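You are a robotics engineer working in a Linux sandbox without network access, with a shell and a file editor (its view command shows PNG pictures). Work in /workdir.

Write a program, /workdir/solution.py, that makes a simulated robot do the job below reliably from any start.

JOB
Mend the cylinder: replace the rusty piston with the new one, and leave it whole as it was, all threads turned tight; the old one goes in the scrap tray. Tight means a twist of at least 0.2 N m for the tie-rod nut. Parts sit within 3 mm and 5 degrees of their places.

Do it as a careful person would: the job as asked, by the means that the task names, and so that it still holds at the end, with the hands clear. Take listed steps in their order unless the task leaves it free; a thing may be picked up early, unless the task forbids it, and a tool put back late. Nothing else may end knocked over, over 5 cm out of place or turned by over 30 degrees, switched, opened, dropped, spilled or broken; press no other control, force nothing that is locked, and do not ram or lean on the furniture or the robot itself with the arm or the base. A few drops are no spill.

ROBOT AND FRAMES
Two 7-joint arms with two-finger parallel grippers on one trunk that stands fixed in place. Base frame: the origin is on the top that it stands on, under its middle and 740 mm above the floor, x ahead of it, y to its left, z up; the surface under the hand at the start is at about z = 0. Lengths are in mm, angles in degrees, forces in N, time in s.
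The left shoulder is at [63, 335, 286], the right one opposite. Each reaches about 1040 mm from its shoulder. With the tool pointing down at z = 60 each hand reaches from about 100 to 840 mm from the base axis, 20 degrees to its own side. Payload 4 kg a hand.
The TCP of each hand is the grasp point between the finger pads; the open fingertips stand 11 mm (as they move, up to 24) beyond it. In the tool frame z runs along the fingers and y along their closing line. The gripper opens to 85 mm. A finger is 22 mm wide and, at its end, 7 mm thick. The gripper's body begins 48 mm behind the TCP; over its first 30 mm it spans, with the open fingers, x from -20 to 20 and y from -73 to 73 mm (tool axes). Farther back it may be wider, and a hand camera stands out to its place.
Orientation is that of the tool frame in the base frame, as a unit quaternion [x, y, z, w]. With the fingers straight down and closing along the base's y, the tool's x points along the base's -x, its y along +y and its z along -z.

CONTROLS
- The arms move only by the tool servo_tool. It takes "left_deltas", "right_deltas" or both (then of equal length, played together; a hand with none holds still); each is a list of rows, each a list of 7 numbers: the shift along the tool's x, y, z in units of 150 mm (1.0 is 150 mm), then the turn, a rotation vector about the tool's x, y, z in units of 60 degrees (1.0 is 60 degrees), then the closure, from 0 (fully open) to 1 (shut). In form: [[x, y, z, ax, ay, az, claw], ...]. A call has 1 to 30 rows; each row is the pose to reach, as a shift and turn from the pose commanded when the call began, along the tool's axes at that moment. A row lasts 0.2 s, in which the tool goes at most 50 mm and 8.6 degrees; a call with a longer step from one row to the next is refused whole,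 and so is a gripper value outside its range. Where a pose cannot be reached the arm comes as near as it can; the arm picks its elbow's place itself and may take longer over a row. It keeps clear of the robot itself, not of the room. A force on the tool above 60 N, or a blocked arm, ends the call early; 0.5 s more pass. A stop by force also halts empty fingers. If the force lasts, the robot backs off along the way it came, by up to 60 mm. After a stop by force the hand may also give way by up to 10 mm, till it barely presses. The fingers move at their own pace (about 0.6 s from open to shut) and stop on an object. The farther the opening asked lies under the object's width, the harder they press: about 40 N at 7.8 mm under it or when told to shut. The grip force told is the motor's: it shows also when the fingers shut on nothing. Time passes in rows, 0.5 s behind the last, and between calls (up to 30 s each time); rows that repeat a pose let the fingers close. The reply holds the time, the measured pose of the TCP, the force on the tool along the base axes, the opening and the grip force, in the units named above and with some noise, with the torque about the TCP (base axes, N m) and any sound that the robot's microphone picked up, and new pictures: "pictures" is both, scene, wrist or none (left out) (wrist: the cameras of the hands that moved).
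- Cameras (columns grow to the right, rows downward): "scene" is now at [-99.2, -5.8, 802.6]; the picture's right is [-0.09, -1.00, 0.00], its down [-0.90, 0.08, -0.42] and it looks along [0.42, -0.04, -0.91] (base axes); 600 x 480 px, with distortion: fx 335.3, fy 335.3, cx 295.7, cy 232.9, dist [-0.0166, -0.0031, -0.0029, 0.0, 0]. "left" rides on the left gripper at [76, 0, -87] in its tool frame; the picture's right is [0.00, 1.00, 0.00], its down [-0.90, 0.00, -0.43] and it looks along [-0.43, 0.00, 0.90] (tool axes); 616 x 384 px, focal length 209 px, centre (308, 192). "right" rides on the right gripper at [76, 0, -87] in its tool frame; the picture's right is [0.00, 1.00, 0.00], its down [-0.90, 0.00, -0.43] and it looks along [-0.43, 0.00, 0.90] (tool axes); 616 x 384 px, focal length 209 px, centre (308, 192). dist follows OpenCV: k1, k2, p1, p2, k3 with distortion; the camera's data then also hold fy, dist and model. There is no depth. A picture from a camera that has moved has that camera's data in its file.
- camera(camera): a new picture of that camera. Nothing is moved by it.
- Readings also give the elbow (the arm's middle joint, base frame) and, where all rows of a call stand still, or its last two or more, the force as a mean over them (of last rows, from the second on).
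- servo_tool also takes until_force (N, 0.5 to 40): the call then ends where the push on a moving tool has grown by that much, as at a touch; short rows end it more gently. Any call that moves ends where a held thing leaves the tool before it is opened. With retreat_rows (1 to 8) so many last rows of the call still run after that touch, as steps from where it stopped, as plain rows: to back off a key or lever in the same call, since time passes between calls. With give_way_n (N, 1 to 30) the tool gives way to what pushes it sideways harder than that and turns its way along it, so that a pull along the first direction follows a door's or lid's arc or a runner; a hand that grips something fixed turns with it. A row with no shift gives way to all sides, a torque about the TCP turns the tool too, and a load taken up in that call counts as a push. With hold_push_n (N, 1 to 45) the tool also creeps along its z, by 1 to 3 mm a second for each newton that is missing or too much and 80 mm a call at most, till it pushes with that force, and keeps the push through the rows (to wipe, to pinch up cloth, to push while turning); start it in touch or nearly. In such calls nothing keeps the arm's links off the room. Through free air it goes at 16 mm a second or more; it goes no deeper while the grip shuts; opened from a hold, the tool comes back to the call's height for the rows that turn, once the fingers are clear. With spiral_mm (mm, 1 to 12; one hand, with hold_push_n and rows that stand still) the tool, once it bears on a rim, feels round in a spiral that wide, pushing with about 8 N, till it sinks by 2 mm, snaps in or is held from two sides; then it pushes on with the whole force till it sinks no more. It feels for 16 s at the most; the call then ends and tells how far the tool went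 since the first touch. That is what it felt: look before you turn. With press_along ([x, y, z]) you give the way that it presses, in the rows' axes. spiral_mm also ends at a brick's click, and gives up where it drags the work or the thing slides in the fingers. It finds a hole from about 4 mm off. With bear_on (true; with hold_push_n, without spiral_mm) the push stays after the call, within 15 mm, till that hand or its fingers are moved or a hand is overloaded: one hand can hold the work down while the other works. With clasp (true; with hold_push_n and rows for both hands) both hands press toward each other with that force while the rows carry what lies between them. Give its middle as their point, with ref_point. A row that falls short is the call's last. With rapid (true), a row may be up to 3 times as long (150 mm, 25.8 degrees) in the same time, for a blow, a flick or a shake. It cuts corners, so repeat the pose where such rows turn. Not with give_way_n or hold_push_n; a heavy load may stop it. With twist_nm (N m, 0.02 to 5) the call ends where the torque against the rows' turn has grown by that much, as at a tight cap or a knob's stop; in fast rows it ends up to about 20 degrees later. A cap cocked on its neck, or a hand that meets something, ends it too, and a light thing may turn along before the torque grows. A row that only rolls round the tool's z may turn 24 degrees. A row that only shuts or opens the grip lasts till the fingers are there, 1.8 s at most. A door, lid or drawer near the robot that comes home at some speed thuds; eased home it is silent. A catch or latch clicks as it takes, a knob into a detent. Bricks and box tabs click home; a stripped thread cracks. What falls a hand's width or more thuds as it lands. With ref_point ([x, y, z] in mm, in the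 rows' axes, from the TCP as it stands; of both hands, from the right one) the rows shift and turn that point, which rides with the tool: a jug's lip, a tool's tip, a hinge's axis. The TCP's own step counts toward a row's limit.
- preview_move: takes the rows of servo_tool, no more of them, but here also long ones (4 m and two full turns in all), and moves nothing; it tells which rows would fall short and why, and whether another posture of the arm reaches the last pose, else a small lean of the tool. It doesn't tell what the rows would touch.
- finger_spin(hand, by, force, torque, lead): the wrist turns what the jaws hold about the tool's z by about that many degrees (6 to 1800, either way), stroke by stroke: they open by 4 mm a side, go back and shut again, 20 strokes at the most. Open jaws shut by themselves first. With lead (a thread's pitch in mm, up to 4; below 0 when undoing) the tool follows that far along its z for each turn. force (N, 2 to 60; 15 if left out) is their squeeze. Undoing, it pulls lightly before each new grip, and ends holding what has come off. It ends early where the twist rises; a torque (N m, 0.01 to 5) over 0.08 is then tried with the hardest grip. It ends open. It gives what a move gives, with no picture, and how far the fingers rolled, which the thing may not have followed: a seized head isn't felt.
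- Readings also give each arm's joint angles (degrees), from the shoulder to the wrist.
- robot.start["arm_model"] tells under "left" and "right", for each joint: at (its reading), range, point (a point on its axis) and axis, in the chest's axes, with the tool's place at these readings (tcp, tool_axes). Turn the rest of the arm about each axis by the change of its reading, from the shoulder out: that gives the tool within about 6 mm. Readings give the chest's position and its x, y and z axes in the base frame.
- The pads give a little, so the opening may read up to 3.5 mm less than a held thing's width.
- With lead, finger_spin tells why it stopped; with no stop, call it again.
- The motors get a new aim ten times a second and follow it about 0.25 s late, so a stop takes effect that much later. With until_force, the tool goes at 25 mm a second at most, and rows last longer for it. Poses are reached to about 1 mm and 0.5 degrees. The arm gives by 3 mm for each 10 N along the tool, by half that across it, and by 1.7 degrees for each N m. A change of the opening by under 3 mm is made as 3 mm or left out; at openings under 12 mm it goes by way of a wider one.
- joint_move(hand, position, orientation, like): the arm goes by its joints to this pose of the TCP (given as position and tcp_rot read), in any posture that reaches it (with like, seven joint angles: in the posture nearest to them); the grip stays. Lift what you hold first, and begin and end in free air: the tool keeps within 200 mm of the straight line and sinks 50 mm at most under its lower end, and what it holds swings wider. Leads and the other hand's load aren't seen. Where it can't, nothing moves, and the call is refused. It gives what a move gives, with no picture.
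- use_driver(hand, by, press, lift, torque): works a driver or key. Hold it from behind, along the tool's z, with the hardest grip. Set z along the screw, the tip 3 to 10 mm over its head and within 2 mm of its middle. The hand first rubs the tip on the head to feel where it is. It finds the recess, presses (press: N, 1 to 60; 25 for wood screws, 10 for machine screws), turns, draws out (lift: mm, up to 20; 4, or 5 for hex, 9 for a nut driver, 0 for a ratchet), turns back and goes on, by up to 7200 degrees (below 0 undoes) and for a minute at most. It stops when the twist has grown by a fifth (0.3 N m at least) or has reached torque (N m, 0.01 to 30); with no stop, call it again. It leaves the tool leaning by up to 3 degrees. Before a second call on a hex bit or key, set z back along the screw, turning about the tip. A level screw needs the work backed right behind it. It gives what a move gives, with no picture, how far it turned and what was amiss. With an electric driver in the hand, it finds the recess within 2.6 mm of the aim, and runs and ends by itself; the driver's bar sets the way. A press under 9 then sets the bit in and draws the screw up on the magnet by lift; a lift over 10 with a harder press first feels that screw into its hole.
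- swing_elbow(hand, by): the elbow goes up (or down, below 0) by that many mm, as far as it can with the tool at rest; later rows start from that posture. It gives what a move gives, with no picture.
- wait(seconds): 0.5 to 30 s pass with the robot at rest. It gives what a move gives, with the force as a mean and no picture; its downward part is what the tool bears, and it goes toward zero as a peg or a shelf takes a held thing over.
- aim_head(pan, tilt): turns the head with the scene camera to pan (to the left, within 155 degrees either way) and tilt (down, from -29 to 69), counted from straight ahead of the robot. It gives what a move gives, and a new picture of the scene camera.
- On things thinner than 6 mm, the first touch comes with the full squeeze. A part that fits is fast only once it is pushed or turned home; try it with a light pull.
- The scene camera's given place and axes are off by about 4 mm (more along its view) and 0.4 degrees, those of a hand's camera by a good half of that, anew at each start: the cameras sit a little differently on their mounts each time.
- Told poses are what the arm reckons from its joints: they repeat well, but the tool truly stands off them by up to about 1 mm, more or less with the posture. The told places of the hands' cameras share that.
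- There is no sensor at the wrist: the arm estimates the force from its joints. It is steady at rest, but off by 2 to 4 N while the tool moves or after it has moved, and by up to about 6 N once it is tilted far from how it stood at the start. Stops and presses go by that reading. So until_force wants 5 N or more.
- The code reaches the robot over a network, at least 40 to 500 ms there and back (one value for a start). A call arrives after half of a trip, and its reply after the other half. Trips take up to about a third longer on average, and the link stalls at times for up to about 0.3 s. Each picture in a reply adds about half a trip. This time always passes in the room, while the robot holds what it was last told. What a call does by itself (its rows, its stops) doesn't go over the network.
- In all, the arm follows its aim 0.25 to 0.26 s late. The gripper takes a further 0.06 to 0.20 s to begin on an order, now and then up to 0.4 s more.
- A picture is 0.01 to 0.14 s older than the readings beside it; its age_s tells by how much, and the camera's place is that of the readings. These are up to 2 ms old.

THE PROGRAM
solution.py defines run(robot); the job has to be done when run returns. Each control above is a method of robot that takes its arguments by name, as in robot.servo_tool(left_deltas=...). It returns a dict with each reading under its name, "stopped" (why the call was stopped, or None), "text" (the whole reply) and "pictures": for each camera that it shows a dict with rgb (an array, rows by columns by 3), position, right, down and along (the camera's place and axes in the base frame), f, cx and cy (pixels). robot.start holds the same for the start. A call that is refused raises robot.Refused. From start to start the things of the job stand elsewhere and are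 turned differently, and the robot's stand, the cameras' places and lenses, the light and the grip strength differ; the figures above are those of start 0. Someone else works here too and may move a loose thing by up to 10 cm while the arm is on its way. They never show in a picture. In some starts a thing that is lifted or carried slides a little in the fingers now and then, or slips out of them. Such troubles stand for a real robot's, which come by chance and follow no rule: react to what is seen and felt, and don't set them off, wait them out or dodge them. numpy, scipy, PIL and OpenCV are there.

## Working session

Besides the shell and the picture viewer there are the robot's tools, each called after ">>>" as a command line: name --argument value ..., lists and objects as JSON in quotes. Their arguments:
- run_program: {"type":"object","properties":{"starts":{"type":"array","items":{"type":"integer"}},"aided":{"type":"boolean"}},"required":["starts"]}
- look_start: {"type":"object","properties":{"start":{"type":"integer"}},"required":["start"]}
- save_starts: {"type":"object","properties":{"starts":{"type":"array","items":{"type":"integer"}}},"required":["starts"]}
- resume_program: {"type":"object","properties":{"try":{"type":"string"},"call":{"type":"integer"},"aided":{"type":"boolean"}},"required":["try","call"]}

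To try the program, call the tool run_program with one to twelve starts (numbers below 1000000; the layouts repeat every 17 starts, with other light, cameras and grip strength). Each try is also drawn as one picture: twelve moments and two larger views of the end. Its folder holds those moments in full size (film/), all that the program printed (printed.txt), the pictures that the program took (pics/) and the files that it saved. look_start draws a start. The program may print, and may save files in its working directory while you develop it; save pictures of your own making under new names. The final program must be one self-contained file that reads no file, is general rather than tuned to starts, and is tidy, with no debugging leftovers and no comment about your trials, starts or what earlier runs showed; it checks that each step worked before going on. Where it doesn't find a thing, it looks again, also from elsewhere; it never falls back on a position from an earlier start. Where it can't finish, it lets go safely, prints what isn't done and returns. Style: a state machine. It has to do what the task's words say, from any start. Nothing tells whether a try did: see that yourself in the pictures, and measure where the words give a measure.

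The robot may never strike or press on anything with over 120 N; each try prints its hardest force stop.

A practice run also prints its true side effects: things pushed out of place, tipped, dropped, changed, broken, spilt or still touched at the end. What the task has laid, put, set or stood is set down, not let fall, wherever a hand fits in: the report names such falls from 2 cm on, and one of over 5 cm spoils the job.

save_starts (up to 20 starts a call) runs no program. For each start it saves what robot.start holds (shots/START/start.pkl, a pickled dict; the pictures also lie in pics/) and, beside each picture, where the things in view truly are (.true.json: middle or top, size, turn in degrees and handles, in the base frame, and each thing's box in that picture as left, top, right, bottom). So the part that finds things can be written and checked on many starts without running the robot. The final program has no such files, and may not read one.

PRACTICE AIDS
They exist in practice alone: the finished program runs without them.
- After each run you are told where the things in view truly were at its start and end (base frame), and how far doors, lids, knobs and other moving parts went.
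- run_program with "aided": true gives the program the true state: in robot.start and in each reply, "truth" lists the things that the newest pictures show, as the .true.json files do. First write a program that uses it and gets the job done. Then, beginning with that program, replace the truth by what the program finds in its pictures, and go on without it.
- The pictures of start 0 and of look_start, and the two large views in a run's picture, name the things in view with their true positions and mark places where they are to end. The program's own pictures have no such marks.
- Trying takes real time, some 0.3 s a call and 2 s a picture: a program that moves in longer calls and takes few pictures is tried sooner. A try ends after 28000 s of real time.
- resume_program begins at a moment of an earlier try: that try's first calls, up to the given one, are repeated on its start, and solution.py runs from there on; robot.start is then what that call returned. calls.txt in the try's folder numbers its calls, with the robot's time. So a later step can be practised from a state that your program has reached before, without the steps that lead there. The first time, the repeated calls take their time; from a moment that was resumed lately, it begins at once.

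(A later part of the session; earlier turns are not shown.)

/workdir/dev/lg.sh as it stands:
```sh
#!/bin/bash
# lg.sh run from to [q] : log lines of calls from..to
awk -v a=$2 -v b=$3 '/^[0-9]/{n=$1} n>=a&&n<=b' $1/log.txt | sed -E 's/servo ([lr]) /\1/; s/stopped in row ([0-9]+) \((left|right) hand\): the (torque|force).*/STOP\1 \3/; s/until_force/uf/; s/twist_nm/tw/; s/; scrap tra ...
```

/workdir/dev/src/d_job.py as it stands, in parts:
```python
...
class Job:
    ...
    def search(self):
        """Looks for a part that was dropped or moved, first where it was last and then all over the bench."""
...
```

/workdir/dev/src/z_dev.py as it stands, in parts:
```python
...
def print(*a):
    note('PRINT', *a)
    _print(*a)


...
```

>>> run_program --starts '[85,87,88,91]' --aided true

```text
start 85: the program ran to its end; ended at 4301 s after 2232 calls; force stops 0; side effects: vb coil black tipped; vb coil black was pushed out of place; vb coil black was dropped, not set down; picture: runs/023_start85/film.png
truly, at the start (base frame, mm): new piston middle [184.0, -280.0, 50.0], turned 142.0 degrees; cylinder head middle [247.0, -111.0, 92.0], turned -90.0 degrees; tie-rod nut middle [223.0, -80.0, 108.0], turned -90.0 degrees; tie-rod nut middle [223.0, -142.0, 108.0], turned -90.0 degrees; tie-rod nut middle [285.0, -80.0, 108.0], turned -90.0 degrees; tie-rod nut middle [285.0, -142.0, 108.0], turned -90.0 degrees; rusty piston middle [254.0, -111.0, 80.0], turned -90.0 degrees; scrap tray top [224.0, 152.0, 4.0], turned -62.0 degrees; cylinder leaflet middle [582.0, -112.0, 133.0], turned -93.0 degrees; green solenoid middle [389.0, -491.0, 16.0], turned -99.0 degrees; stock carton middle [599.0, -428.0, 50.0], turned -90.0 degrees; black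 solenoid middle [369.0, -371.0, 16.0], turned -93.0 degrees; stock carton middle [599.0, -608.0, 65.0], turned -90.0 degrees; stock carton middle [599.0, 206.0, 45.0], turned -91.0 degrees
truly, at the end (base frame, mm): new piston middle [184.0, -280.0, 50.0], turned 142.0 degrees; cylinder head middle [247.0, -111.0, 92.0], turned -90.0 degrees; tie-rod nut middle [223.0, -80.0, 108.0], turned -89.0 degrees; tie-rod nut middle [223.0, -142.0, 108.0], turned -90.0 degrees; tie-rod nut middle [473.0, -58.0, 12.0], turned -117.0 degrees; tie-rod nut middle [285.0, -142.0, 108.0], turned -90.0 degrees; rusty piston middle [254.0, -111.0, 80.0], turned -90.0 degrees; scrap tray top [224.0, 152.0, 4.0], turned -62.0 degrees; black solenoid middle [239.0, -544.0, 15.0], turned -108.0 degrees; green solenoid middle [389.0, -491.0, 16.0], turned -99.0 degrees
remove_nut: the part has slipped out of the fingers
retrieve: the part has slipped out of the fingers
search: the nut is not to be found
search: the arm falls short
retrieve: the nut is stuck
recover: the part has slipped out of the fingers
search: the nut is not to be found
search: the nut is not to be found
search: the nut is not to be found
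search: the nut is not to be found
Not done: SEARCH

start 87: the program ran to its end; ended at 2675 s after 1132 calls; force stops 0; side effects: none; picture: runs/023_start87/film.png
truly, at the start (base frame, mm): new piston middle [171.0, 392.0, 50.0], turned 16.0 degrees; cylinder head middle [153.0, 211.0, 92.0], turned 90.0 degrees; tie-rod nut middle [177.0, 180.0, 108.0], turned 90.0 degrees; tie-rod nut middle [177.0, 242.0, 108.0], turned 90.0 degrees; tie-rod nut middle [115.0, 180.0, 108.0], turned 90.0 degrees; tie-rod nut middle [115.0, 242.0, 108.0], turned 90.0 degrees; rusty piston middle [146.0, 211.0, 80.0], turned 90.0 degrees; scrap tray top [183.0, -94.0, 4.0], turned 54.0 degrees; scrap tray middle [183.0, -94.0, 15.0], turned 54.0 degrees
truly, at the end (base frame, mm): new piston middle [146.0, 212.0, 80.0], turned -71.0 degrees; cylinder head middle [153.0, 212.0, 92.0], turned 90.0 degrees; tie-rod nut middle [177.0, 180.0, 108.0], turned -126.0 degrees; tie-rod nut middle [177.0, 242.0, 108.0], turned 86.0 degrees; tie-rod nut middle [115.0, 180.0, 114.0], turned 25.0 degrees; tie-rod nut middle [115.0, 242.0, 112.0], turned -45.0 degrees; rusty piston middle [182.0, -92.0, 54.0], turned 70.0 degrees; scrap tray top [183.0, -94.0, 4.0], turned 54.0 degrees
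remove_nut: the part has slipped out of the fingers
retrieve: the part has slipped out of the fingers
remove_nut: the part has slipped out of the fingers
_fit_nut_logged: the nut is not where it was
_fit_nut_logged: the nut is not where it was
_fit_nut_logged: the nut is not where it was
_fit_nut_logged: the nut is not where it was
_fit_nut_logged: the nut has slid in the fingers
_fit_nut_logged: the fingers met something on the way to the nut
_fit_nut_logged: the fingers met something on the way to the nut
_fit_nut_logged: the fingers met something on the way to the nut
_fit_nut_logged: the fingers met something on the way to the nut
_fit_nut_logged: the fingers met something on the way to the nut
_fit_nut_logged: the fingers met something on the way to the nut
_fit_nut_logged: the fingers met something on the way to the nut
_fit_nut_logged: the fingers met something on the way to the nut
_fit_nut_logged: the fingers met something on the way to the nut
_fit_nut_logged: the fingers met something on the way to the nut
Not done: FIT_NUT

start 88: the program ran to its end; ended at 2559 s after 1194 calls; force stops 0; side effects: none; picture: runs/023_start88/film.png
truly, at the start (base frame, mm): new piston middle [384.0, 25.0, 50.0], turned -171.0 degrees; cylinder head middle [247.0, 39.0, 92.0], turned -90.0 degrees; tie-rod nut middle [223.0, 70.0, 108.0], turned -90.0 degrees; tie-rod nut middle [223.0, 8.0, 108.0], turned -90.0 degrees; tie-rod nut middle [285.0, 70.0, 108.0], turned -90.0 degrees; tie-rod nut middle [285.0, 8.0, 108.0], turned -90.0 degrees; rusty piston middle [254.0, 39.0, 80.0], turned -90.0 degrees; scrap tray top [274.0, 376.0, 4.0], turned -127.0 degrees; stock carton middle [599.0, 536.0, 60.0], turned -90.0 degrees; cylinder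 leaflet middle [541.0, 40.0, 133.0], turned -89.0 degrees; stock carton middle [599.0, 356.0, 45.0], turned -91.0 degrees; scrap tray middle [274.0, 376.0, 15.0], turned -127.0 degrees; black solenoid middle [369.0, -221.0, 16.0], turned -93.0 degrees; stock carton middle [599.0, -278.0, 50.0], turned -90.0 degrees
truly, at the end (base frame, mm): new piston middle [384.0, 25.0, 50.0], turned -171.0 degrees; cylinder head middle [247.0, 39.0, 92.0], turned -90.0 degrees; tie-rod nut middle [223.0, 70.0, 108.0], turned -93.0 degrees; tie-rod nut middle [223.0, 8.0, 108.0], turned -90.0 degrees; tie-rod nut middle [109.0, 102.0, 12.0], turned 116.0 degrees; tie-rod nut middle [285.0, 8.0, 108.0], turned -90.0 degrees; rusty piston middle [254.0, 39.0, 80.0], turned -90.0 degrees; scrap tray top [274.0, 376.0, 4.0], turned -127.0 degrees; scrap tray middle [274.0, 376.0, 15.0], turned -127.0 degrees; green solenoid middle [389.0, -341.0, 16.0], turned -99.0 degrees
remove_nut: the part has slipped out of the fingers
retrieve: the part has slipped out of the fingers
retrieve: the part has slipped out of the fingers
search: the nut is not to be found
search: the nut is not to be found
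search: the arm falls short
search: the nut is not to be found
search: the arm falls short
retrieve: the nut is stuck
recover: the part has slipped out of the fingers
Not done: SEARCH

start 91: the program ran to its end; ended at 407 s after 219 calls; force stops 0; side effects: none; picture: runs/023_start91/film.png
truly, at the start (base frame, mm): new piston middle [108.0, -124.0, 50.0], turned 68.0 degrees; cylinder head middle [197.0, 39.0, 92.0], turned -90.0 degrees; tie-rod nut middle [173.0, 70.0, 108.0], turned -90.0 degrees; tie-rod nut middle [173.0, 8.0, 108.0], turned -90.0 degrees; tie-rod nut middle [235.0, 70.0, 108.0], turned -90.0 degrees; tie-rod nut middle [235.0, 8.0, 108.0], turned -90.0 degrees; rusty piston middle [204.0, 39.0, 80.0], turned -90.0 degrees; scrap tray top [220.0, 299.0, 4.0], turned -96.0 degrees; stock carton middle [549.0, 536.0, 60.0], turned -90.0 degrees; stock carton middle [549.0, 356.0, 45.0], turned -91.0 degrees; cylinder leaflet middle [511.0, 39.0, 133.0], turned -92.0 degrees; black solenoid middle [319.0, -221.0, 16.0], turned -93.0 degrees; stock carton middle [549.0, -278.0, 50.0], turned -90.0 degrees; scrap tray middle [220.0, 299.0, 15.0], turned -96.0 degrees
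truly, at the end (base frame, mm): new piston middle [108.0, -124.0, 50.0], turned 68.0 degrees; cylinder head middle [197.0, 39.0, 92.0], turned -90.0 degrees; tie-rod nut middle [173.0, 70.0, 108.0], turned -90.0 degrees; tie-rod nut middle [67.0, 7.0, 11.0], turned 2.0 degrees; tie-rod nut middle [324.0, 113.0, 14.0], turned -166.0 degrees; tie-rod nut middle [235.0, 8.0, 108.0], turned -90.0 degrees; rusty piston middle [204.0, 39.0, 80.0], turned -90.0 degrees; scrap tray top [220.0, 299.0, 4.0], turned -96.0 degrees; stock carton middle [549.0, 536.0, 60.0], turned -90.0 degrees; green solenoid middle [339.0, -341.0, 16.0], turned -99.0 degrees; stock carton middle [549.0, -458.0, 65.0], turned -90.0 degrees
remove_nut: the part has slipped out of the fingers
retrieve: neither hand gets at the nut
retrieve: neither hand gets at the nut
retrieve: neither hand gets at the nut
retrieve: neither hand gets at the nut
retrieve: neither hand gets at the nut
retrieve: neither hand gets at the nut
retrieve: neither hand gets at the nut
retrieve: neither hand gets at the nut
retrieve: neither hand gets at the nut
Not done: RETRIEVE
```

```bash
cd /workdir; cat > dev/nt.sh <<'E'
#!/bin/bash
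# nt.sh run [from to] : notes with call numbers
awk -v a=${2:-0} -v b=${3:-99999} '/^[0-9]/{n=$1} /^#/&&n>=a&&n<=b{print n,$0}' $1/log.txt | sed -E 's/ # / /; s/(\.[0-9]{2})[0-9]+/\1/g; s/np.float64//g; s/array//g; s/<Place\.([A-Z]*): [0-9]>/\1/g; s/  */ /g; s/\[ /[/g; s/\. / /g; s/\.\]/]/g; s/\.,/,/g' | cut -c1-${W:-200}
E
chmod +x dev/nt.sh; dev/nt.sh runs/023_start85 | head -60
```

```text
 STATE SURVEY
9 STATE MEASURE
28 calibrated [-1.09 3.32 -4.56 0 -0.02 0.05] [254.39 -110.69] 0.04 0.13 -179.96
28 STATE REMOVE_NUT
68 DROP nut
69 PRINT remove_nut: the part has slipped out of the fingers
71 STATE SEARCH
74 suspects (0.64, ([208, -137, 90])) (0.61, ([167, -135, 16])) (0.61, ([169, -128, 16])) (0.59, ([206, -136, 88]))
83 examine [208.48 -136.9 ] 3 []
83 astray 0.22 [223.09 -119.45 92.14] 73.62 -93.66
92 examine [167.05 -135.41] 3 []
92 astray 0.08 [180.14 -125.96 14.34] 72.59 -19.2
95 suspects (0.74, ([273, -136, 89])) (0.6, ([270, -134, 94])) (0.52, ([271, -141, 88])) (0.5, ([275, -127, 88]))
104 examine [272.97 -136 ] 3 []
104 astray 0.18 [261.95 -139.86 99.18] 89.54 -81.23
107 suspects (0.55, ([198, -84, 90])) (0.52, ([272, -152, 88])) (0.5, ([474, -58, 0])) (0.5, ([192, -134, 0]))
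116 examine [197.7 -84.32] 3 []
116 astray 0.19 [213.08 -97.21 92.25] 72.18 62.16
125 examine [272.49 -151.56] 3 []
125 astray 0.25 [291.89 -166.21 1.86] 0.15 96.54
134 examine [191.61 -134.05] 3 []
134 astray 0.15 [199.77 -114.75 101.1 ] 73.8 0.96
137 suspects (0.76, ([225, -64, 88])) (0.66, ([219, -21, 16])) (0.62, ([217, -13, 4])) (0.61, ([219, -12, 3]))
146 examine [224.51 -64.21] 3 []
146 astray 0.22 [220.18 -47.59 0 ] 74.0 -178.93
149 suspects (0.45, ([305, -82, 0])) (0.41, ([302, -83, 13])) (0.4, ([271, -56, 88])) (0.38, ([306, -80, 0]))
158 examine [304.8 -81.74] 3 []
158 astray 0.19 [300 -62.83 16 ] 0.74 -150.71
167 examine [270.56 -56.09] 3 []
167 astray 0.16 [278.09 -56.13 12.46] 6.8 71.34
176 examine [290.97 -52.74] 3 []
176 astray 0.23 [293.87 -54.03 0.22] 0.47 92.67
179 suspects (0.43, ([265, -133, 88])) (0.38, ([302, -178, 16])) (0.37, ([246, -148, 103])) (0.37, ([343, -370, 3]))
189 examine [302.33 -178.06] 3 []
189 astray 0.27 [296.23 -170.34 0 ] 73.98 -99.79
198 examine [246.5 -147.59] 3 []
198 astray 0.22 [242.93 -143.59 91.6 ] 68.58 171.4
204 examine [342.65 -370.45] 2 []
204 astray 0.42 [349.06 -368.72 0.01] 3.34 -174.37
204 STATE RETRIEVE
206 righting 180.0 0.0 [349.06 -368.72 25.01 -24.37 22 0 ] [158.39 -2.69 21 46.48 22 0 ]
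211 DROP nut
212 PRINT retrieve: the part has slipped out of the fingers
214 STATE SEARCH
217 suspects (0.7, ([283, -121, 88])) (0.64, ([281, -118, 88])) (0.63, ([286, -127, 104])) (0.62, ([286, -127, 104]))
226 examine [283.02 -121.41] 3 []
226 astray 0.24 [277.84 -136.4 99.39] 90.25 136.69
229 suspects (0.41, ([276, -142, 99])) (0.39, ([301, -175, 16])) (0.38, ([241, -138, 93])) (0.36, ([303, -178, 16]))
239 examine [275.64 -141.77] 3 []
239 astray 0.18 [256.5 -141.09 90.06] 89.71 94.68
248 examine [300.93 -175.49] 3 []
248 astray 0.27 [294.99 -176.24 0 ] 2.57 118.43
257 examine [240.52 -137.6 ] 3 []
257 astray 0.25 [244.51 -145.12 93.52] 73.26 170.67
266 examine [252.61 -147 ] 3 []
266 astray 0.22 [242.8 -145.33 90.39] 66.4 170.41
269 suspects (0.42, ([171, -245, 0])) (0.41, ([217, -181, 1])) (0.39, ([165, -286, 0])) (0.39, ([166, -287, 4]))
278 examine [171.43 -245.11] 3 []
278 astray 0.13 [166.58 -239.31 2.73] 87.68 -66.7
287 examine [216.7 -181.12] 3 []
```

```bash
cd /workdir; dev/nt.sh runs/023_start87 | grep -v "^[0-9]* STATE" | head -70
```

```text
28 calibrated [-1.48 -0.48 -1.81 -0.12 0.2 0.06] [146.14 211.25] 0.17 0.12 0.17
195 DROP nut
196 PRINT remove_nut: the part has slipped out of the fingers
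201 suspects (0.61, ([171, 190, 96])) (0.61, ([171, 190, 97])) (0.61, ([169, 192, 93])) (0.61, ([168, 195, 90]))
210 examine [170.83 189.66] 3 []
210 astray 0.2 [189.02 194.97 93.05] 65.37 -123.11
213 suspects (0.39, ([90, -124, 2])) (0.38, ([184, 136, 11])) (0.38, ([178, 15, 2])) (0.38, ([184, 139, 7]))
222 examine [89.6 -124.27] 3 []
222 astray 0.25 [81.25 -124.36 1.66] 90.25 -122.35
231 examine [184.31 136.17] 3 []
231 astray 0.24 [186.23 144.82 0 ] 1.03 11.33
241 examine [178.01 14.89] 3 []
241 astray 0.29 [174.73 8.43 3.96] 73.96 50.81
250 examine [278.98 -59.57] 3 []
250 astray 0.25 [278.92 -67.43 4 ] 74.0 58.82
253 suspects (0.47, ([169, 191, 98])) (0.44, ([174, 192, 99])) (0.44, ([167, 187, 98])) (0.43, ([101, 264, 15]))
262 examine [101.47 263.74] 3 []
262 astray 0.12 [99.89 275.52 8.44] 73.93 4.09
271 examine [159.56 287.8 ] 3 []
271 astray 0.22 [169.31 275.41 0 ] 73.88 -11.73
280 examine [180.46 255.53] 3 []
280 astray 0.2 [181.16 237.82 96.8 ] 73.86 78.56
289 examine [112 154.94] 3 []
289 astray 0.25 [104.9 148.93 0 ] 0.59 59.18
292 suspects (0.5, ([216, 92, 0])) (0.5, ([216, 91, 0])) (0.49, ([215, 90, 0])) (0.49, ([216, 89, 1]))
301 examine [216.41 91.51] 3 []
301 astray 0.13 [208.43 84.08 3.42] 73.93 -7.53
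304 suspects (0.66, ([221, 78, 4])) (0.61, ([219, 76, 4])) (0.54, ([215, 77, 1])) (0.53, ([215, 78, 2]))
313 examine [220.94 77.62] 3 []
313 astray 0.19 [229.51 77.79 0.32] 90.77 -115.2
316 suspects (0.41, ([142, 99, 0])) (0.38, ([113, 133, 15])) (0.38, ([113, 133, 15])) (0.37, ([88, -123, 2]))
325 examine [141.55 99.2 ] 3 []
325 astray 0.48 [142.39 98.68 1.3 ] 75.98 -65.76
327 righting 75.98 75.98 [145.58 91.6 18.3 -65.76 -22 0 ] [362.14 283.25 21 -88.8 53.98 0 ]
332 DROP nut
333 PRINT retrieve: the part has slipped out of the fingers
338 suspects (0.71, ([165, 192, 89])) (0.7, ([170, 191, 93])) (0.65, ([190, 79, 1])) (0.65, ([190, 80, 3]))
347 examine [164.8 191.64] 3 []
347 astray 0.17 [174.87 207.41 95.59] 90.32 -79.92
356 examine [190.03 79.41] 3 []
356 astray 0.65 [190.1 79.47 1.5 ] 176.38 -88.01
361 righting 180.0 94.0 [190.1 79.47 26.5 1.99 -32 0 ] [362.14 379.25 21 89.26 62 0 ]
377 suspects (0.41, ([360, 393, 0])) (0.4, ([365, 401, 1])) (0.38, ([194, 280, 0])) (0.35, ([200, 283, 8]))
386 examine [359.7 392.72] 3 []
386 astray 0.39 [359.78 392.32 0.07] 89.66 90.88
391 righting 89.66 89.66 [359.66 400.32 17.07 90.88 -32 0 ] [362.14 379.25 21 89.26 57.66 0 ]
416 examine [361.72 385.28] 3 [(([362.3 , 385.05]), 0.0, 0.0, BENCH), (([362.15, 384.98]), 0.0, 0.0, BENCH), (([362.36, 384.25]), 0.0, 0.0, BENCH)]
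542 DROP nut
543 PRINT remove_nut: the part has slipped out of the fingers
557 examine [177.05 180.12] 3 [(([176.95, 180.01]), 0.0, 102.0, CYLINDER), (([177.3 , 180.12]), 0.0, 102.0, CYLINDER), (([177.02, 180.49]), 0.0, 102.0, CYLINDER)]
597 tray depth 77.29
617 hold [[1.94 -0.14]]
651 hold [[-0.64 0.35] [0.2 -1.18]]
681 hold [[-0.7 0.33]]
758 tight 467.38
774 hold [[0.03 0.07]]
805 tight 1631.41
812 PRINT _fit_nut_logged: the nut is not where it was
826 examine [289.02 44.8 ] 3 [(([289.86, 44.04]), 0.0, 0.0, BENCH), (([289.86, 44.55]), 0.0, 0.0, BENCH), (([289.47, 44.15]), 0.0, 0.0, BENCH)]
831 PRINT _fit_nut_logged: the nut is not where it was
845 examine [289.21 45.16] 3 [(([289.74, 44.38]), 0.0, 0.0, BENCH), (([289.57, 44.34]), 0.0, 0.0, BENCH), (([289.14, 44.24]), 0.0, 0.0, BENCH)]
850 PRINT _fit_nut_logged: the nut is not where it was
864 examine [289.21 44.91] 3 [(([289.84, 44.39]), 0.0, 0.0, BENCH), (([289.76, 44.59]), 0.0, 0.0, BENCH), (([289.28, 44.42]), 0.0, 0.0, BENCH)]
869 PRINT _fit_nut_logged: the nut is not where it was
883 examine [289.24 44.71] 3 [(([289.67, 44.15]), 0.0, 0.0, BENCH), (([289.2 , 43.69]), 0.0, 0.0, BENCH), (([289.19, 44.12]), 0.0, 0.0, BENCH)]
895 hold [[3.45 0.57]]
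895 PRINT _fit_nut_logged: the nut has slid in the fingers
917 examine [243.09 91.76] 3 [(([243.3 , 91.78]), 0.0, 0.0, BENCH), (([242.77, 91.71]), 0.0, 0.0, BENCH), (([242.64, 91.65]), 0.0, 0.0, BENCH)]
932 hold [[-0.27 0.45]]
979 tight 1237.8
```

```bash
cd /workdir; W=150 dev/lg.sh runs/023_start87 672 812 q | grep -v preview | grep -v " o=34 p" | cut -c1-150 | head -90
```

```text
672 t1615.5 l n=1 o=45 p 231 76.3 53.4 h-55.8 t-21.8 c-0.2 F -2.7 -1.1 0.7 Mz -0.16 w 45.6 0 q -86 -58 -111 108 -44 75 51  
673 t1616.5 l n=1 o=45 p 230.5 76.2 53.5 h-55.9 t-21.8 c-0.3 F -2.5 -1.4 0.9 Mz -0.16 w 45.6 0 q -86 -58 -111 108 -44 75 51  
674 t1617.6 l n=1 o=45 p 230.7 76.2 53.5 h-56 t-21.8 c-0.2 F -2.5 -1.4 0.9 Mz -0.16 w 45.6 0 q -86 -58 -111 108 -44 75 51  
675 t1618.7 l n=1 o=45 p 230.7 76.7 52.6 h-56.2 t-21.9 c0.2 F -3.1 -2.1 -0.7 Mz -0.18 w 45.6 0.2 q -85 -58 -111 108 -44 75 51  
676 t1620.9 luf=9 n=7 o=45 p 230.4 77.8 21.2 h-56.2 t-21.9 c0.3 F -3 -1.7 0.7 Mz -0.03 w 45.6 0 q -87 -61 -113 109 -47 72 52  
677 t1623.1 l n=2 o=15 p 230.3 77.5 21.5 h-56.2 t-21.9 c0.2 F -3 -1.7 3 Mz -0.03 w 24.5 47.1 q -87 -61 -113 109 -47 72 52  
678 t1624.5 luf=20 n=3 o=15 p 230.2 76.9 36 h-56.2 t-21.8 c0.2 F -1 -1.1 -0.4 Mz -0.28 w 24.5 47.4 q -86 -60 -112 109 -46 73 51  
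679 t1626.8 l n=7 o=15 p 230 76.9 168.5 h-56.2 t-21.8 c0.1 F -2.6 -1.7 -2.4 Mz -0.31 w 24.5 47.7 q -81 -47 -102 102 -32 87 45  
680 t1629.8 l n=11 o=15 p 176.9 242 169.3 h23.3 t-21.8 c0.3 F -2.9 -3.4 -2.2 Mz -0.03 w 24.5 47.2 q -104 -40 -75 134 -32 84 28  
681 cam left
  T new 146,212,80 y-67; head 152,212,92 y90; nut 362,282,14 y-158; nut 176,242,162 y97; nut 362,384,14 y-165; nut 289,44,14 y104; rusty 182,-92,54 y7
# hold [[-0.7   0.33]]
682 t1631.6 l n=2 o=15 p 176.4 242.8 130.6 h23.2 t-21.9 c0.1 F -3.9 -0.2 -0.4 Mz -0.01 w 24.5 47.6 q -110 -43 -82 138 -37 78 33  
683 t1632.6 l n=1 o=15 p 177.5 242.5 130.5 h23.1 t-21.9 c0.1 F -4.7 -0.7 -1.3 Mz 0.02 w 24.5 47.5 q -111 -43 -83 138 -37 79 33  
684 t1634.8 luf=7 n=7 o=15 p 178 242.3 122.9 h23.1 t-22 c0.1 F -2.8 -1.4 -0.3 Mz 0.07 w 24.5 47.5 q -112 -44 -84 138 -38 77 34 STOP7 force
685 t1639 l n=17 o=15 p 177 241.3 122.4 h-97 t-22 c0.2 F 0.4 -4.1 3.9 Mz -0.09 w 24.5 47.6 q -60 -31 -97 138 -16 49 73  
686 t1640.6 luf=7 n=6 o=15 p 177 241.3 122.4 h-96.9 t-22 c0.1 F -0.7 -3 0.5 Mz -0.13 w 24.5 47.2 q -60 -31 -97 138 -16 49 73 STOP4 force
688 t1647.5 l n=2 o=15 p 177.5 242.3 122.6 h23 t-21.9 c-0.3 F -1.3 -2.2 -0.2 Mz -0.05 w 24.5 38.6 q -112 -43 -85 138 -38 77 35  
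689 t1652.2 ltw=0.3 n=17 o=15 p 177.2 241.8 122.1 h-96.7 t-21.7 c-0.1 F 0 -2.7 0.5 Mz 0.14 w 24.5 39.1 q -60 -31 -97 138 -15 48 73 stopped in row 17 (
691 t1658.7 l n=2 o=15 p 177.3 241.9 122.2 h23.5 t-21.7 c0 F -1.7 -2.6 -0.8 Mz -0.02 w 24.5 38.4 q -112 -43 -84 139 -39 77 34  
692 t1661.7 ltw=0.8999999999999999 n=11 o=15 p 177.2 242.2 122.2 h-51.7 t-21.8 c-0 F -3.6 1.6 -0.3 Mz 0 w 24.5 37.9 q -82 -38 -96 133 -26 63 59  
694 t1667 l n=2 o=15 p 177.1 242.2 121.4 h23.3 t-21.8 c0 F -1.6 -1.5 -0.8 Mz -0.1 w 25.2 40.9 q -112 -43 -85 139 -39 77 34  
695 t1669.1 ltw=0.3 n=6 o=15 p 177.1 241.9 121.2 h-11.8 t-21.8 c0.1 F -2.6 -1.5 0.1 Mz -0.21 w 25.2 40.5 q -99 -42 -91 134 -34 72 46  
697 t1673.4 l n=2 o=15 p 177.2 242.2 121 h23.5 t-21.8 c-0.1 F -2.6 -3.5 0 Mz -0.1 w 25.2 42.3 q -112 -43 -85 139 -39 76 34  
698 t1678.4 ltw=0.3 n=17 o=15 p 177.4 242.2 120.8 h-96.7 t-21.9 c0 F 1.6 0.3 -0.2 Mz 0.12 w 25.2 42.9 q -61 -31 -98 139 -16 48 73  
700 t1684.7 l n=2 o=15 p 177.2 242.2 120.6 h23.4 t-22.1 c-0.1 F -2.8 -0.6 0.2 Mz -0.06 w 25.2 42.9 q -113 -44 -85 139 -39 77 35  
701 t1689.8 ltw=0.3 n=17 o=15 p 177.2 241.8 120.2 h-96.6 t-22.1 c-0.1 F -1.1 -0.1 -1.1 Mz 0.02 w 25.2 42.5 q -61 -32 -97 138 -16 49 74 stopped in row 
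703 t1696.3 l n=2 o=15 p 177.3 242.2 120.6 h23.1 t-22 c0.1 F -4.1 -3.2 -2.1 Mz -0.14 w 25.2 43.1 q -112 -44 -85 139 -39 77 35  
704 t1699.4 ltw=0.8999999999999999 n=11 o=15 p 177.3 241.8 120.4 h-51.8 t-22 c0.1 F -2.8 -1.7 -1.6 Mz -0.09 w 25.2 43.1 q -82 -39 -96 133 -27 63 60  
706 t1704.9 l n=2 o=15 p 177.3 242.4 120.3 h23.1 t-21.9 c0 F -1.3 -2.8 -1.2 Mz -0.1 w 24.7 42.6 q -112 -44 -85 139 -39 77 35  
707 t1707 ltw=0.3 n=6 o=15 p 177.6 242.3 120.2 h-11.6 t-21.9 c0.1 F -2.6 -1.7 0.6 Mz -0.27 w 24.7 42.6 q -99 -43 -91 134 -34 72 47  
709 t1711.3 l n=2 o=15 p 177.3 242.1 120.1 h23 t-22 c0 F -3.3 -1.5 -1.4 Mz -0.22 w 25.2 44.2 q -112 -45 -84 139 -39 77 36  
710 t1715 ltw=0.3 n=17 o=15 p 177.3 242.1 120 h-37.3 t-22 c-0 F -2.4 -1.6 -1.9 Mz -0.25 w 25.2 44.2 q -89 -41 -94 133 -30 67 56 stopped in row 11 (lef
712 t1720.1 l n=2 o=15 p 177.4 242.2 120 h23.1 t-21.8 c-0 F -3.1 -3.1 0 Mz -0.25 w 25.2 42.9 q -112 -45 -84 139 -39 77 35  
713 t1723.2 ltw=0.8999999999999999 n=11 o=15 p 177.5 242.1 119.8 h-51.7 t-21.8 c-0 F -2.2 -1.2 0.6 Mz -0.03 w 25.2 43.1 q -82 -39 -95 133 -27 63 60  
715 t1728.5 l n=2 o=15 p 177.2 242.3 119.5 h23.3 t-21.9 c0 F -2.4 -1.6 -0.5 Mz -0.12 w 24.7 41.2 q -112 -45 -84 139 -39 77 36  
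716 t1730.5 ltw=0.3 n=6 o=15 p 177.3 242.1 119.4 h-11.7 t-21.9 c-0 F -2.4 -0.9 0.5 Mz -0.11 w 24.7 41.1 q -99 -43 -91 134 -34 72 47  
718 t1734.6 l n=2 o=15 p 177.3 242.3 119.5 h23.1 t-21.8 c0.2 F -3.4 -2.1 -1.4 Mz 0.1 w 24.5 42.4 q -112 -45 -84 139 -39 77 35  
719 t1738.9 ltw=0.3 n=17 o=15 p 177.2 241.9 119.1 h-97.1 t-22 c0.2 F -1.7 -1.3 -0.5 Mz 0.08 w 24.5 42.8 q -60 -32 -97 139 -17 48 75  
721 t1745.6 l n=2 o=15 p 177.5 242.1 119.8 h23 t-21.8 c0.1 F -3.7 -0.8 1.8 Mz -0.3 w 24.5 38.5 q -112 -45 -84 139 -39 78 36  
722 t1747.9 ltw=0.3 n=17 o=15 p 177.2 242 119.6 h-13.9 t-21.8 c0.1 F -3.8 -0.7 0.1 Mz -0.11 w 24.5 38.5 q -98 -43 -91 134 -34 72 48 STOP7 torque
724 t1752.2 l n=2 o=15 p 177.5 242.2 119.1 h23 t-21.9 c0.1 F -2.9 -1.2 0.4 Mz -0.17 w 25.2 39.7 q -112 -44 -85 139 -39 77 35  
725 t1755.2 ltw=0.8999999999999999 n=11 o=15 p 177.5 241.9 119 h-52.1 t-21.8 c0.1 F -2.6 -3.4 -1.2 Mz -0.09 w 25.2 39.6 q -82 -40 -95 133 -28 63 61  
727 t1760.5 l n=2 o=15 p 177.5 242.2 118.8 h23 t-22 c0 F -1.7 -3.7 -1.4 Mz 0 w 24.7 42 q -113 -45 -85 139 -39 77 36  
728 t1762.6 ltw=0.3 n=6 o=15 p 177.7 242 118.8 h-12 t-22 c0.1 F -2.7 -2.9 0 Mz -0.14 w 24.7 42 q -99 -43 -91 134 -35 72 47  
730 t1767 l n=2 o=15 p 177.3 242.2 118.8 h22.9 t-21.8 c0.2 F -2.6 -2.5 0.4 Mz 0.12 w 24.5 41.8 q -112 -45 -85 139 -39 77 35  
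731 t1771.2 ltw=0.3 n=17 o=15 p 177.1 241.6 118.3 h-97.1 t-21.8 c0.2 F -1.7 -4.3 0.7 Mz -0.08 w 24.5 41.8 q -60 -32 -97 139 -17 48 75  
733 t1777.8 l n=2 o=15 p 177.6 242.3 118.3 h23 t-21.8 c0.1 F -1.1 -4.6 -1.3 Mz -0.19 w 24.5 38.1 q -112 -45 -84 139 -39 77 36  
734 t1780 ltw=0.3 n=17 o=15 p 177.7 242.1 118.1 h-8.3 t-21.9 c0.1 F -1.2 -0.5 -0.8 Mz 0.05 w 24.5 37.9 q -101 -44 -90 134 -35 73 46 STOP6 torque
736 t1785 l n=2 o=15 p 177.3 242.2 118 h23.4 t-21.7 c-0.1 F -0.9 -3 0.6 Mz -0.23 w 24.5 47.4 q -112 -44 -85 139 -39 77 35  
737 t1788.1 ltw=0.8999999999999999 n=11 o=15 p 177.3 242 117.9 h-52.1 t-21.8 c-0 F -0.4 -1.5 -0.3 Mz -0.11 w 24.5 47.6 q -83 -39 -96 134 -27 62 60  
739 t1793.4 l n=2 o=15 p 177.4 242.3 118 h23.1 t-21.7 c-0.2 F -2.9 -4 -0.6 Mz -0.25 w 25.2 41.2 q -113 -44 -85 139 -39 77 36  
740 t1796.2 ltw=0.3 n=6 o=15 p 177.7 242 117.9 h-11.7 t-21.8 c-0.1 F -1.8 -1.1 -1.1 Mz -0.11 w 25.2 41.2 q -100 -43 -91 134 -35 72 47  
742 t1800.5 l n=2 o=15 p 177.6 242 117.9 h23 t-22 c0.1 F -3.7 -2.5 -0.2 Mz -0.15 w 25.2 42.5 q -113 -45 -85 139 -39 77 36  
743 t1805.9 ltw=0.3 n=17 o=15 p 177.2 241.7 117.6 h-82.7 t-22.1 c0.1 F 0 -1.2 -1 Mz -0.01 w 25.2 42.7 q -68 -35 -98 137 -21 53 70 stopped in row 17 (l
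745 t1812 l n=2 o=15 p 177.5 242 117.6 h23.2 t-21.7 c0.1 F -2.9 -1.6 1 Mz -0.29 w 24.7 41.8 q -112 -45 -85 139 -39 77 35  
746 t1815 ltw=0.8999999999999999 n=11 o=15 p 177.6 241.9 117.5 h-51.9 t-21.8 c0.2 F -2.6 -0.6 0 Mz -0.11 w 24.7 42.6 q -83 -39 -96 134 -28 62 60  
748 t1820.3 l n=2 o=15 p 177.5 242.3 117.5 h23.1 t-22 c0.1 F -2.5 -0.6 -0.2 Mz 0.06 w 25.2 43.3 q -113 -45 -85 139 -39 77 35  
749 t1822.4 ltw=0.3 n=6 o=15 p 177.3 242 117.5 h-11.8 t-22 c0.1 F -2.8 -1.5 0.9 Mz -0.18 w 25.2 43.4 q -100 -44 -91 134 -35 72 47  
751 t1826.7 l n=2 o=15 p 177.7 242.1 117.5 h23.3 t-21.8 c-0.1 F -3.2 -2.2 -0.7 Mz -0.19 w 24.7 41.7 q -113 -44 -85 139 -39 77 36  
752 t1828.8 ltw=0.3 n=17 o=15 p 177.7 242.3 117.3 h-1.5 t-21.8 c-0.1 F -4.9 -0.8 -2.5 Mz -0.04 w 24.7 41.7 q -104 -44 -90 135 -37 74 44 STOP5 torque
754 t1833.1 l n=2 o=15 p 177.3 242.2 117.3 h23.6 t-22.1 c0 F -4.3 -3.3 -0.5 Mz 0.03 w 25.2 44.3 q -113 -45 -85 139 -40 77 35  
755 t1836.1 ltw=0.8999999999999999 n=11 o=15 p 177.2 242.1 117 h-51.5 t-22.3 c0 F -4.1 0.5 0.3 Mz -0.14 w 25.2 44.3 q -83 -40 -96 133 -28 63 60  
757 t1841.4 l n=2 o=15 p 177.4 242.1 116.8 h23.6 t-21.8 c-0 F -3.6 -0.8 0 Mz -0.24 w 24.7 42.1 q -113 -45 -85 139 -40 77 35  
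758 t1843.5 ltw=0.3 n=6 o=15 p 177.2 241.9 116.8 h4.8 t-21.9 c-0 F -2.8 -0.6 0.5 Mz -0.16 w 24.7 42.6 q -106 -45 -88 136 -37 75 42 STOP5 torque
# tight 467.38
# STATE FIT_NUT
762 t1850.5 l n=14 o=45 p 361.5 385.2 116.4 h-69.8 t-12.4 c-0.5 F -2.9 -2 1.1 Mz 0.04 w 44.4 0 q -135 -32 -114 122 -23 46 104  
763 cam left
  T new 146,212,80 y-67; head 152,212,92 y90; nut 362,282,14 y-158; nut 177,242,109 y164; nut 362,384,14 y-165; nut 289,44,14 y104; rusty 182,-92,54 y
764 t1852.4 l n=2 o=45 p 363.7 383.6 59.1 h-69.8 t-11.8 c0.2 F -1.8 -2.1 0.5 Mz 0.03 w 44.9 0.1 q -143 -38 -124 126 -33 35 110  
765 cam left
  T new 146,212,80 y-67; head 152,212,92 y90; nut 362,282,14 y-158; nut 177,242,109 y164; nut 362,384,14 y-165; nut 289,44,14 y104; rusty 182,-92,54 y
766 t1854.1 l n=1 o=45 p 361.4 385.1 52.5 h-69.8 t-11.7 c0.3 F -2.8 -2.2 2.1 Mz 0.01 w 44.9 0 q -144 -38 -125 127 -34 34 111  
767 t1855.1 l n=1 o=45 p 362.9 384.5 52.6 h-69.9 t-12.2 c0 F -2.6 -1.6 1.2 Mz 0.08 w 44.9 0 q -143 -39 -125 126 -34 35 111  
768 t1856.2 l n=1 o=45 p 362.6 384.8 52.5 h-69.9 t-12.3 c-0.1 F -2.5 -1.6 1.3 Mz 0.08 w 44.9 0 q -143 -39 -125 126 -34 34 111  
769 t1858.4 luf=9 n=7 o=45 p 362.2 385.3 21.1 h-69.8 t-12.3 c-0 F -2.1 -0.6 0.8 Mz -0.05 w 44.4 0 q -147 -42 -131 128 -39 29 114  
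770 t1859.9 l n=2 o=15 p 362.3 385.2 21.3 h-69.9 t-12.3 c-0.1 F -1 -0.9 0.8 Mz -0.11 w 25.2 43.7 q -147 -42 -131 128 -39 29 114  
771 t1861.5 luf=20 n=3 o=15 p 361.8 385.2 36.8 h-69.8 t-12.2 c0 F -2.3 -1 -5.1 Mz -0.28 w 25.2 44.2 q -145 -40 -128 127 -37 32 113  
772 t1863.8 l n=7 o=15 p 362.2 384.8 169.5 h-69.8 t-12.2 c0 F -2 -2.5 -3.3 Mz -0.04 w 25.2 44.5 q -128 -27 -106 118 -17 54 99  
773 t1867.2 l n=13 o=15 p 114.5 180.9 168.8 h-29.8 t-11.9 c-0.2 F 0 -3.1 -2.1 Mz -0.06 w 25.2 44.6 q -50 -37 -69 134 -31 75 31  
774 cam left
  T new 146,212,80 y-67; head 152,212,92 y90; nut 362,282,14 y-158; nut 177,242,109 y164; nut 115,180,162 y-125; nut 289,44,14 y104; rusty 182,-92,54 
# hold [[0.03 0.07]]
775 t1869.1 l n=2 o=15 p 115.2 180.3 129.8 h-29.8 t-11.9 c-0.2 F -1.2 0.3 1 Mz -0.19 w 25.2 44.2 q -57 -38 -79 139 -37 68 35  
776 t1871.2 luf=7 n=7 o=15 p 115 179.9 122.8 h-29.8 t-11.9 c-0.2 F -2.2 -1.7 0.6 Mz 0.02 w 25.2 43.2 q -59 -38 -81 139 -38 67 36 STOP6 force
777 t1874.4 l n=12 o=15 p 115.3 180.2 122.5 h-109.7 t-12.1 c0.1 F -1.2 -0.3 2.3 Mz 0.06 w 25.2 43.6 q -36 -26 -92 139 -22 48 71  
778 t1876 luf=7 n=6 o=15 p 115.3 180.2 122.6 h-109.7 t-12.1 c0.1 F -0.3 -1.3 -2.2 Mz 0.03 w 25.2 44.1 q -36 -26 -92 139 -22 48 71 STOP4 force
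780 t1881.3 l n=2 o=15 p 114.8 180.2 122.7 h-29.9 t-12.1 c-0 F -5.5 -1.9 1.1 Mz -0.27 w 25.2 43.3 q -59 -38 -81 139 -38 67 36  
781 t1884 ltw=0.3 n=12 o=15 p 114.9 180.2 122.5 h-61.2 t-12.1 c0.1 F -1.3 -2.9 1.4 Mz -0.16 w 25.2 43.1 q -51 -34 -87 138 -33 60 49 STOP6 torque
```

```bash
cd /workdir; grep -h "^# tight" runs/019_*/log.txt runs/018_*/log.txt | awk '{printf "%d ", $3}'; echo; awk '/STATE FIT_NUT/{c++} c==1' runs/018_start55/log.txt | tail -16 | sed -E 's/ q( -?[0-9]+){7}//' | cut -c1-200; awk '/STATE FIT_NUT/{c++} c==5' runs/018_start55/log.txt | tail -11 | sed -E 's/ q( -?[0-9]+){7}//' | cut -c1-200; for r in runs/019_start7[3678] runs/023_start87; do echo $r; grep "twist_nm=0.89" $r/log.txt | awk '{for(i=1;i<=NF;i++){if($i=="Mz")m=$(i+1); if($i=="p")z=$(i+3)}; printf "%s:%s%s ", z, m, ($0~/stopped/?"S":"")}'; echo; done
```

```text
-88 -68 -48 -74 -91 -85 -107 -109 -159 -72 -198 -86 -72 -84 -79 -95 -108 -83 -50 -66 -71 -89 -298 -80 -104 -57 -86 -80 -84 -81 -102 -440 -189 -92 -61 -111 -62 -80 -108 -111 -408 
321 t806.6 servo l twist_nm=0.3 n=18 o=15 p 285.4 -80.1 115.6 h-171.4 t-0.1 c-0.3 F -2.1 3.1 1.3 Mz -0.05 w 24.5 37.2  
322 t811.8 servo l  n=20 o=34 p 286.4 -81.7 115.9 h49.0 t0.2 c0.4 F -0.5 0.5 -0.3 Mz -0.11 w 34.6 0.1  
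323 t813.1 servo l  n=2 o=15 p 284.8 -80.5 115.8 h49.0 t0.2 c0.7 F -1.9 4.1 0.7 Mz -0.06 w 25.2 36.4  
324 t817.8 servo l twist_nm=0.3 n=18 o=15 p 286.3 -80.0 114.6 h-170.6 t-0.1 c-0.3 F -2.3 4.8 -0.4 Mz 0.14 w 24.5 34.1  
325 t822.7 servo l  n=20 o=34 p 286.3 -81.0 114.3 h49.0 t0.1 c0.2 F -0.8 -1.2 1.5 Mz 0.06 w 34.6 0.0  
326 t824.2 servo l  n=2 o=15 p 285.1 -80.0 114.7 h48.8 t0.1 c0.3 F -2.3 2.8 1.6 Mz -0.01 w 25.2 40.3  
327 t825.6 servo l twist_nm=0.3 n=18 o=15 p 285.4 -79.9 114.5 h34.1 t-0.0 c0.3 F -1.0 3.3 1.6 Mz -0.15 w 24.5 38.4 stopped in row 4 (left hand): the torque 
328 t827.7 servo l  n=5 o=34 p 284.5 -80.3 115.3 h48.8 t0.3 c-0.1 F 0.2 1.1 1.1 Mz -0.12 w 34.6 0.1  
329 t829.2 servo l  n=2 o=15 p 284.6 -80.4 115.4 h48.7 t0.3 c-0.1 F 0.1 1.4 1.7 Mz -0.09 w 25.2 36.0  
330 t831.8 servo l twist_nm=0.8999999999999999 n=7 o=15 p 284.9 -80.2 114.6 h-25.9 t-0.4 c0.5 F 0.4 4.4 0.8 Mz 0.1 w 25.2 36.4  
331 t834.5 servo l  n=9 o=34 p 284.8 -80.6 115.0 h48.9 t0.1 c0.2 F 0.1 1.9 0.5 Mz -0.1 w 33.8 0.1  
332 t835.8 servo l  n=2 o=15 p 284.7 -80.3 115.0 h48.9 t0.1 c0.3 F -1.3 2.2 0.3 Mz -0.11 w 24.8 38.1  
333 t837.0 servo l twist_nm=0.3 n=4 o=15 p 284.5 -80.5 114.8 h46.1 t0.0 c0.1 F -2.2 1.6 2.7 Mz -0.27 w 25.2 39.1 stopped in row 3 (left hand): the torque 
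# tight -92.43
334 t838.4 servo l  n=2 o=34 p 284.5 -80.4 114.8 h46.1 t0.0 c0.1 F -1.5 1.2 2.1 Mz -0.12 w 33.8 0.0  
335 t839.6 servo l  n=3 o=34 p 285.0 -81.2 170.0 h46.1 t0.1 c-0.0 F -1.7 2.0 0.4 Mz -0.16 w 33.8 0.0  
516 t1313.6 servo l  n=2 o=15 p 285.3 -79.9 114.8 h48.7 t0.2 c0.1 F 0.1 1.3 0.1 Mz 0.03 w 24.8 37.9  
517 t1314.8 servo l twist_nm=0.3 n=18 o=15 p 284.5 -80.5 114.6 h45.1 t0.1 c-0.0 F 0.4 0.7 0.0 Mz -0.21 w 25.2 39.0 stopped in row 3 (left hand): the torque 
518 t1316.5 servo l  n=4 o=34 p 286.4 -79.3 115.5 h49.0 t0.0 c0.1 F -1.5 1.4 0.8 Mz -0.04 w 33.8 0.1  
519 t1317.8 servo l  n=2 o=15 p 286.0 -79.0 115.6 h49.0 t0.0 c0.1 F -3.1 2.2 0.8 Mz -0.01 w 24.8 37.9  
520 t1320.3 servo l twist_nm=0.8999999999999999 n=7 o=15 p 286.0 -80.7 114.8 h-25.9 t0.2 c0.1 F -1.9 0.2 -0.1 Mz 0.22 w 25.2 38.1  
521 t1323.0 servo l  n=9 o=34 p 285.9 -79.3 114.9 h49.3 t0.2 c0.2 F -0.6 2.1 0.5 Mz -0.02 w 33.5 0.1  
522 t1324.3 servo l  n=2 o=15 p 285.9 -79.1 114.8 h49.3 t0.2 c0.2 F -1.4 2.8 2.2 Mz 0.06 w 24.8 38.1  
523 t1325.6 servo l twist_nm=0.3 n=4 o=15 p 285.9 -79.1 114.6 h47.2 t0.2 c0.2 F -0.9 2.0 1.7 Mz -0.19 w 25.2 39.0 stopped in row 3 (left hand): the torque 
# tight -80.25
524 t1326.9 servo l  n=2 o=34 p 285.9 -79.1 114.5 h47.3 t0.2 c0.2 F -0.5 2.1 1.1 Mz -0.04 w 33.8 0.0  
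525 t1328.2 servo l  n=3 o=34 p 286.3 -79.1 170.3 h47.3 t0.3 c0.0 F -1.4 2.3 -0.5 Mz -0.1 w 33.8 0.0  
runs/019_start73
116.8:0.06 114.3:0.08 116.6:0.04 114.8:0.58 114.8:0.23 121.7:-0.06 115.9:0.07 114.8:-0.06 114.7:0.59 114.7:0.01 114.5:0.3 114.0:0.02 
runs/019_start76
120.7:0.0 116.5:0.05 114.7:0.14 115.1:-0.06 114.6:0.06 119.3:0.0 114.7:0.04 121.1:-0.07 114.8:0.09 114.7:0.18 114.9:-0.01 114.7:-0.02 114.6:0.25 
runs/019_start77
116.2:0.06 114.7:0.41 114.7:0.31 114.7:0.12 114.3:0.61 114.8:0.44 115.1:0.19 114.6:0.12 114.9:0.35 
runs/019_start78
117.2:0.01 116.0:-0.02 114.4:0.04 114.6:0.45 114.8:0.12 114.5:0.15 114.3:0.4 114.6:0.41 114.6:0.03 114.6:0.33 114.7:-0.03 114.7:0.01 115.1:0.12 114.5:0.21 
runs/023_start87
122.2:0.0 120.4:-0.09 119.8:-0.03 119.0:-0.09 117.9:-0.11 117.5:-0.11 117.0:-0.14 122.3:-0.05 120.8:-0.02 122.3:-0.07 121.1:-0.27 120.3:-0.24 119.1:-0.18 117.8:-0.06 116.8:0.0 114.5:-0.14 114.7:0.03 
```

```bash
cd /workdir; grep -m1 "twist_nm=0.3 n=4.*stopped" runs/018_start55/log.txt | cut -c100-400; python3 - <<'E'
import re,glob
for r in sorted(glob.glob('/workdir/runs/01[789]_*')+glob.glob('/workdir/runs/023_start87')):
    prev=None; out=[]
    for l in open(r+'/log.txt'):
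        m=re.search(r' p \S+ \S+ (\S+) h(\S+) ',l)
        if not m: continue
        z,h=float(m[1]),float(m[2])
        if re.search(r'twist_nm=0.3 n=[46] ',l): out.append('%s%s'%('' if z<115.6 else '^', '%.0f'%((prev-h)%360) if 'stopped' in l else '-'))
        prev=h
    if out: print(r[-2:],*out)
E
W=170 dev/lg.sh runs/023_start87 806 812 q | grep -v "^  T"; W=170 dev/lg.sh runs/023_start87 980 1075 q | grep -v "^  T" | grep -v "tw=\|o=15" | tail -22
```

```text
7 w 25.2 39.1 q 86 36 38 98 -27 55 -82 stopped in row 3 (left hand): the torque 
55 3 14 18 ^- 4 2 20 16 - 1
70 14
73 ^- ^4 ^- 12 18 ^- ^- 23 6 2 16 1
76 ^- ^- 3 ^- 20 ^- 21 ^- 18 6 2 21 17
77 ^- 3 1 4 15 4 2 2 16
78 ^- ^- 3 16 25 26 4 17 - - - 2 - 1
87 ^- ^- ^- ^- ^- ^- ^19 ^- ^27 ^- ^- ^- ^15 ^- ^- 2 15
806 t1947.8 l n=2 o=34 p 115.5 179.8 121.1 h-57.3 t-12.1 c0.3 F -1.9 -3.9 -1 Mz -0.09 w 33.6 0 q -52 -35 -87 138 -34 61 48  
807 t1949.3 l n=3 o=34 p 115.4 180 169.3 h-57.3 t-11.9 c0.2 F -0.7 -1.3 -2.7 Mz -0.18 w 33.6 0.1 q -42 -32 -75 133 -26 69 41  
# STATE FIT_NUT
808 preview l  n=4 o=45 ok
809 t1952.5 l n=10 o=45 p 289.9 44.7 117.7 h-91 t-32.4 c-0.2 F -1.1 -1.9 2 Mz 0.07 w 44.9 0.1 q -85 -57 -115 89 -23 82 63  
810 cam left
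811 t1954.3 l n=2 o=45 p 289.8 43.9 57.9 h-91.4 t-31.8 c0.3 F -1.7 -0.5 1.9 Mz -0.16 w 44.9 0 q -85 -62 -118 92 -28 75 63  
812 cam left
# PRINT _fit_nut_logged: the nut is not where it was
1035 t2462.7 l n=13 o=34 p 177.5 180.4 117.1 h28.1 t-11.8 c0.1 F -2.3 -4.5 -1.8 Mz -0.11 w 34.1 0 q -84 -36 -84 140 -45 65 4  
1038 t2469.4 l n=8 o=34 p 177.6 180.5 116.7 h28.1 t-11.7 c0.1 F -3 -0.8 0.7 Mz 0.09 w 34.3 0.1 q -83 -36 -84 140 -45 65 4  
1041 t2482.9 l n=25 o=34 p 177.2 180.2 116.3 h28.5 t-11.7 c0.1 F -1.7 0 -0.6 Mz -0.02 w 33.6 0 q -83 -36 -84 140 -45 65 4  
1044 t2496.5 l n=25 o=34 p 177 180.5 115.7 h28.4 t-11.8 c0 F -1.5 -3.6 -0.1 Mz 0.1 w 34.1 0 q -84 -37 -84 141 -46 66 4  
1047 t2509.7 l n=25 o=34 p 176.9 180.3 115.6 h28.4 t-11.8 c0.1 F -2.4 -1.6 -2 Mz 0.15 w 34.3 0.1 q -84 -36 -84 141 -46 66 4  
1050 t2518.3 l n=11 o=34 p 177.4 180.6 114.6 h28.3 t-11.9 c-0.1 F -1.2 -2.3 1.4 Mz -0.13 w 34.3 0 q -84 -36 -84 141 -46 65 5  
1053 t2528 l n=13 o=34 p 177.6 180.3 115 h28.2 t-11.9 c-0.1 F -3.2 -2.1 -0.7 Mz -0.07 w 34.3 0.1 q -84 -37 -84 141 -46 66 5  
# tight -125.65
1056 t2532.4 l n=2 o=34 p 177.7 180.1 114.9 h26.9 t-11.9 c-0.1 F -1.3 -1 0.5 Mz -0.27 w 34.1 0 q -84 -36 -84 140 -46 65 6  
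1057 t2533.9 l n=3 o=34 p 177.2 180.3 170 h26.9 t-11.9 c-0.2 F -2.4 -0.4 1.6 Mz 0.08 w 34.1 0.1 q -72 -33 -70 134 -37 74 -3  
1058 preview l  n=5 o=66 ok
1059 t2537.7 l n=13 o=66 p 146.5 210.8 190.2 h-54.3 t-0 c0.3 F -0.5 -2.6 1 Mz 0.03 w 66 0 q -22 -28 -45 139 -21 63 45  
1060 cam left
1061 cam left
# yaws 164 25 -45 -127
# STATE FIT_NUT
1062 t2542.3 l n=13 o=34 p 176.4 242.7 147.1 h23 t-22.2 c0.1 F -2.9 -2.5 0.5 Mz 0.12 w 34.1 0 q -109 -25 -95 136 -29 68 13  
1063 t2543.4 l n=1 o=34 p 177.3 242.7 147.1 h23.1 t-22.3 c-0 F -2.1 -2.6 1.5 Mz -0.06 w 34.1 0.1 q -109 -25 -95 136 -29 68 13  
1064 t2545.6 luf=9 n=7 o=34 p 177.3 242.3 114.4 h23 t-22.2 c0.1 F -4.3 -2.5 0.9 Mz 0.07 w 34.1 0.1 q -117 -30 -102 139 -35 64 20  
1068 t2559.1 l n=19 o=34 p 177.3 242.4 114.3 h23 t-22.2 c-0.1 F -3.3 -3.3 -1.3 Mz 0 w 34.3 0 q -117 -31 -101 139 -35 64 21  
1071 t2571.1 l n=19 o=34 p 177.3 242.2 114.6 h23.1 t-21.8 c0.2 F -3.6 -2.5 0.8 Mz -0.1 w 34.3 0 q -116 -31 -101 139 -35 64 21  
1074 t2583.1 l n=18 o=34 p 177 242.3 114.6 h23.5 t-21.8 c0.1 F -2.2 -2 -0.6 Mz -0.11 w 34.3 0.1 q -116 -31 -100 139 -35 64 21  
```

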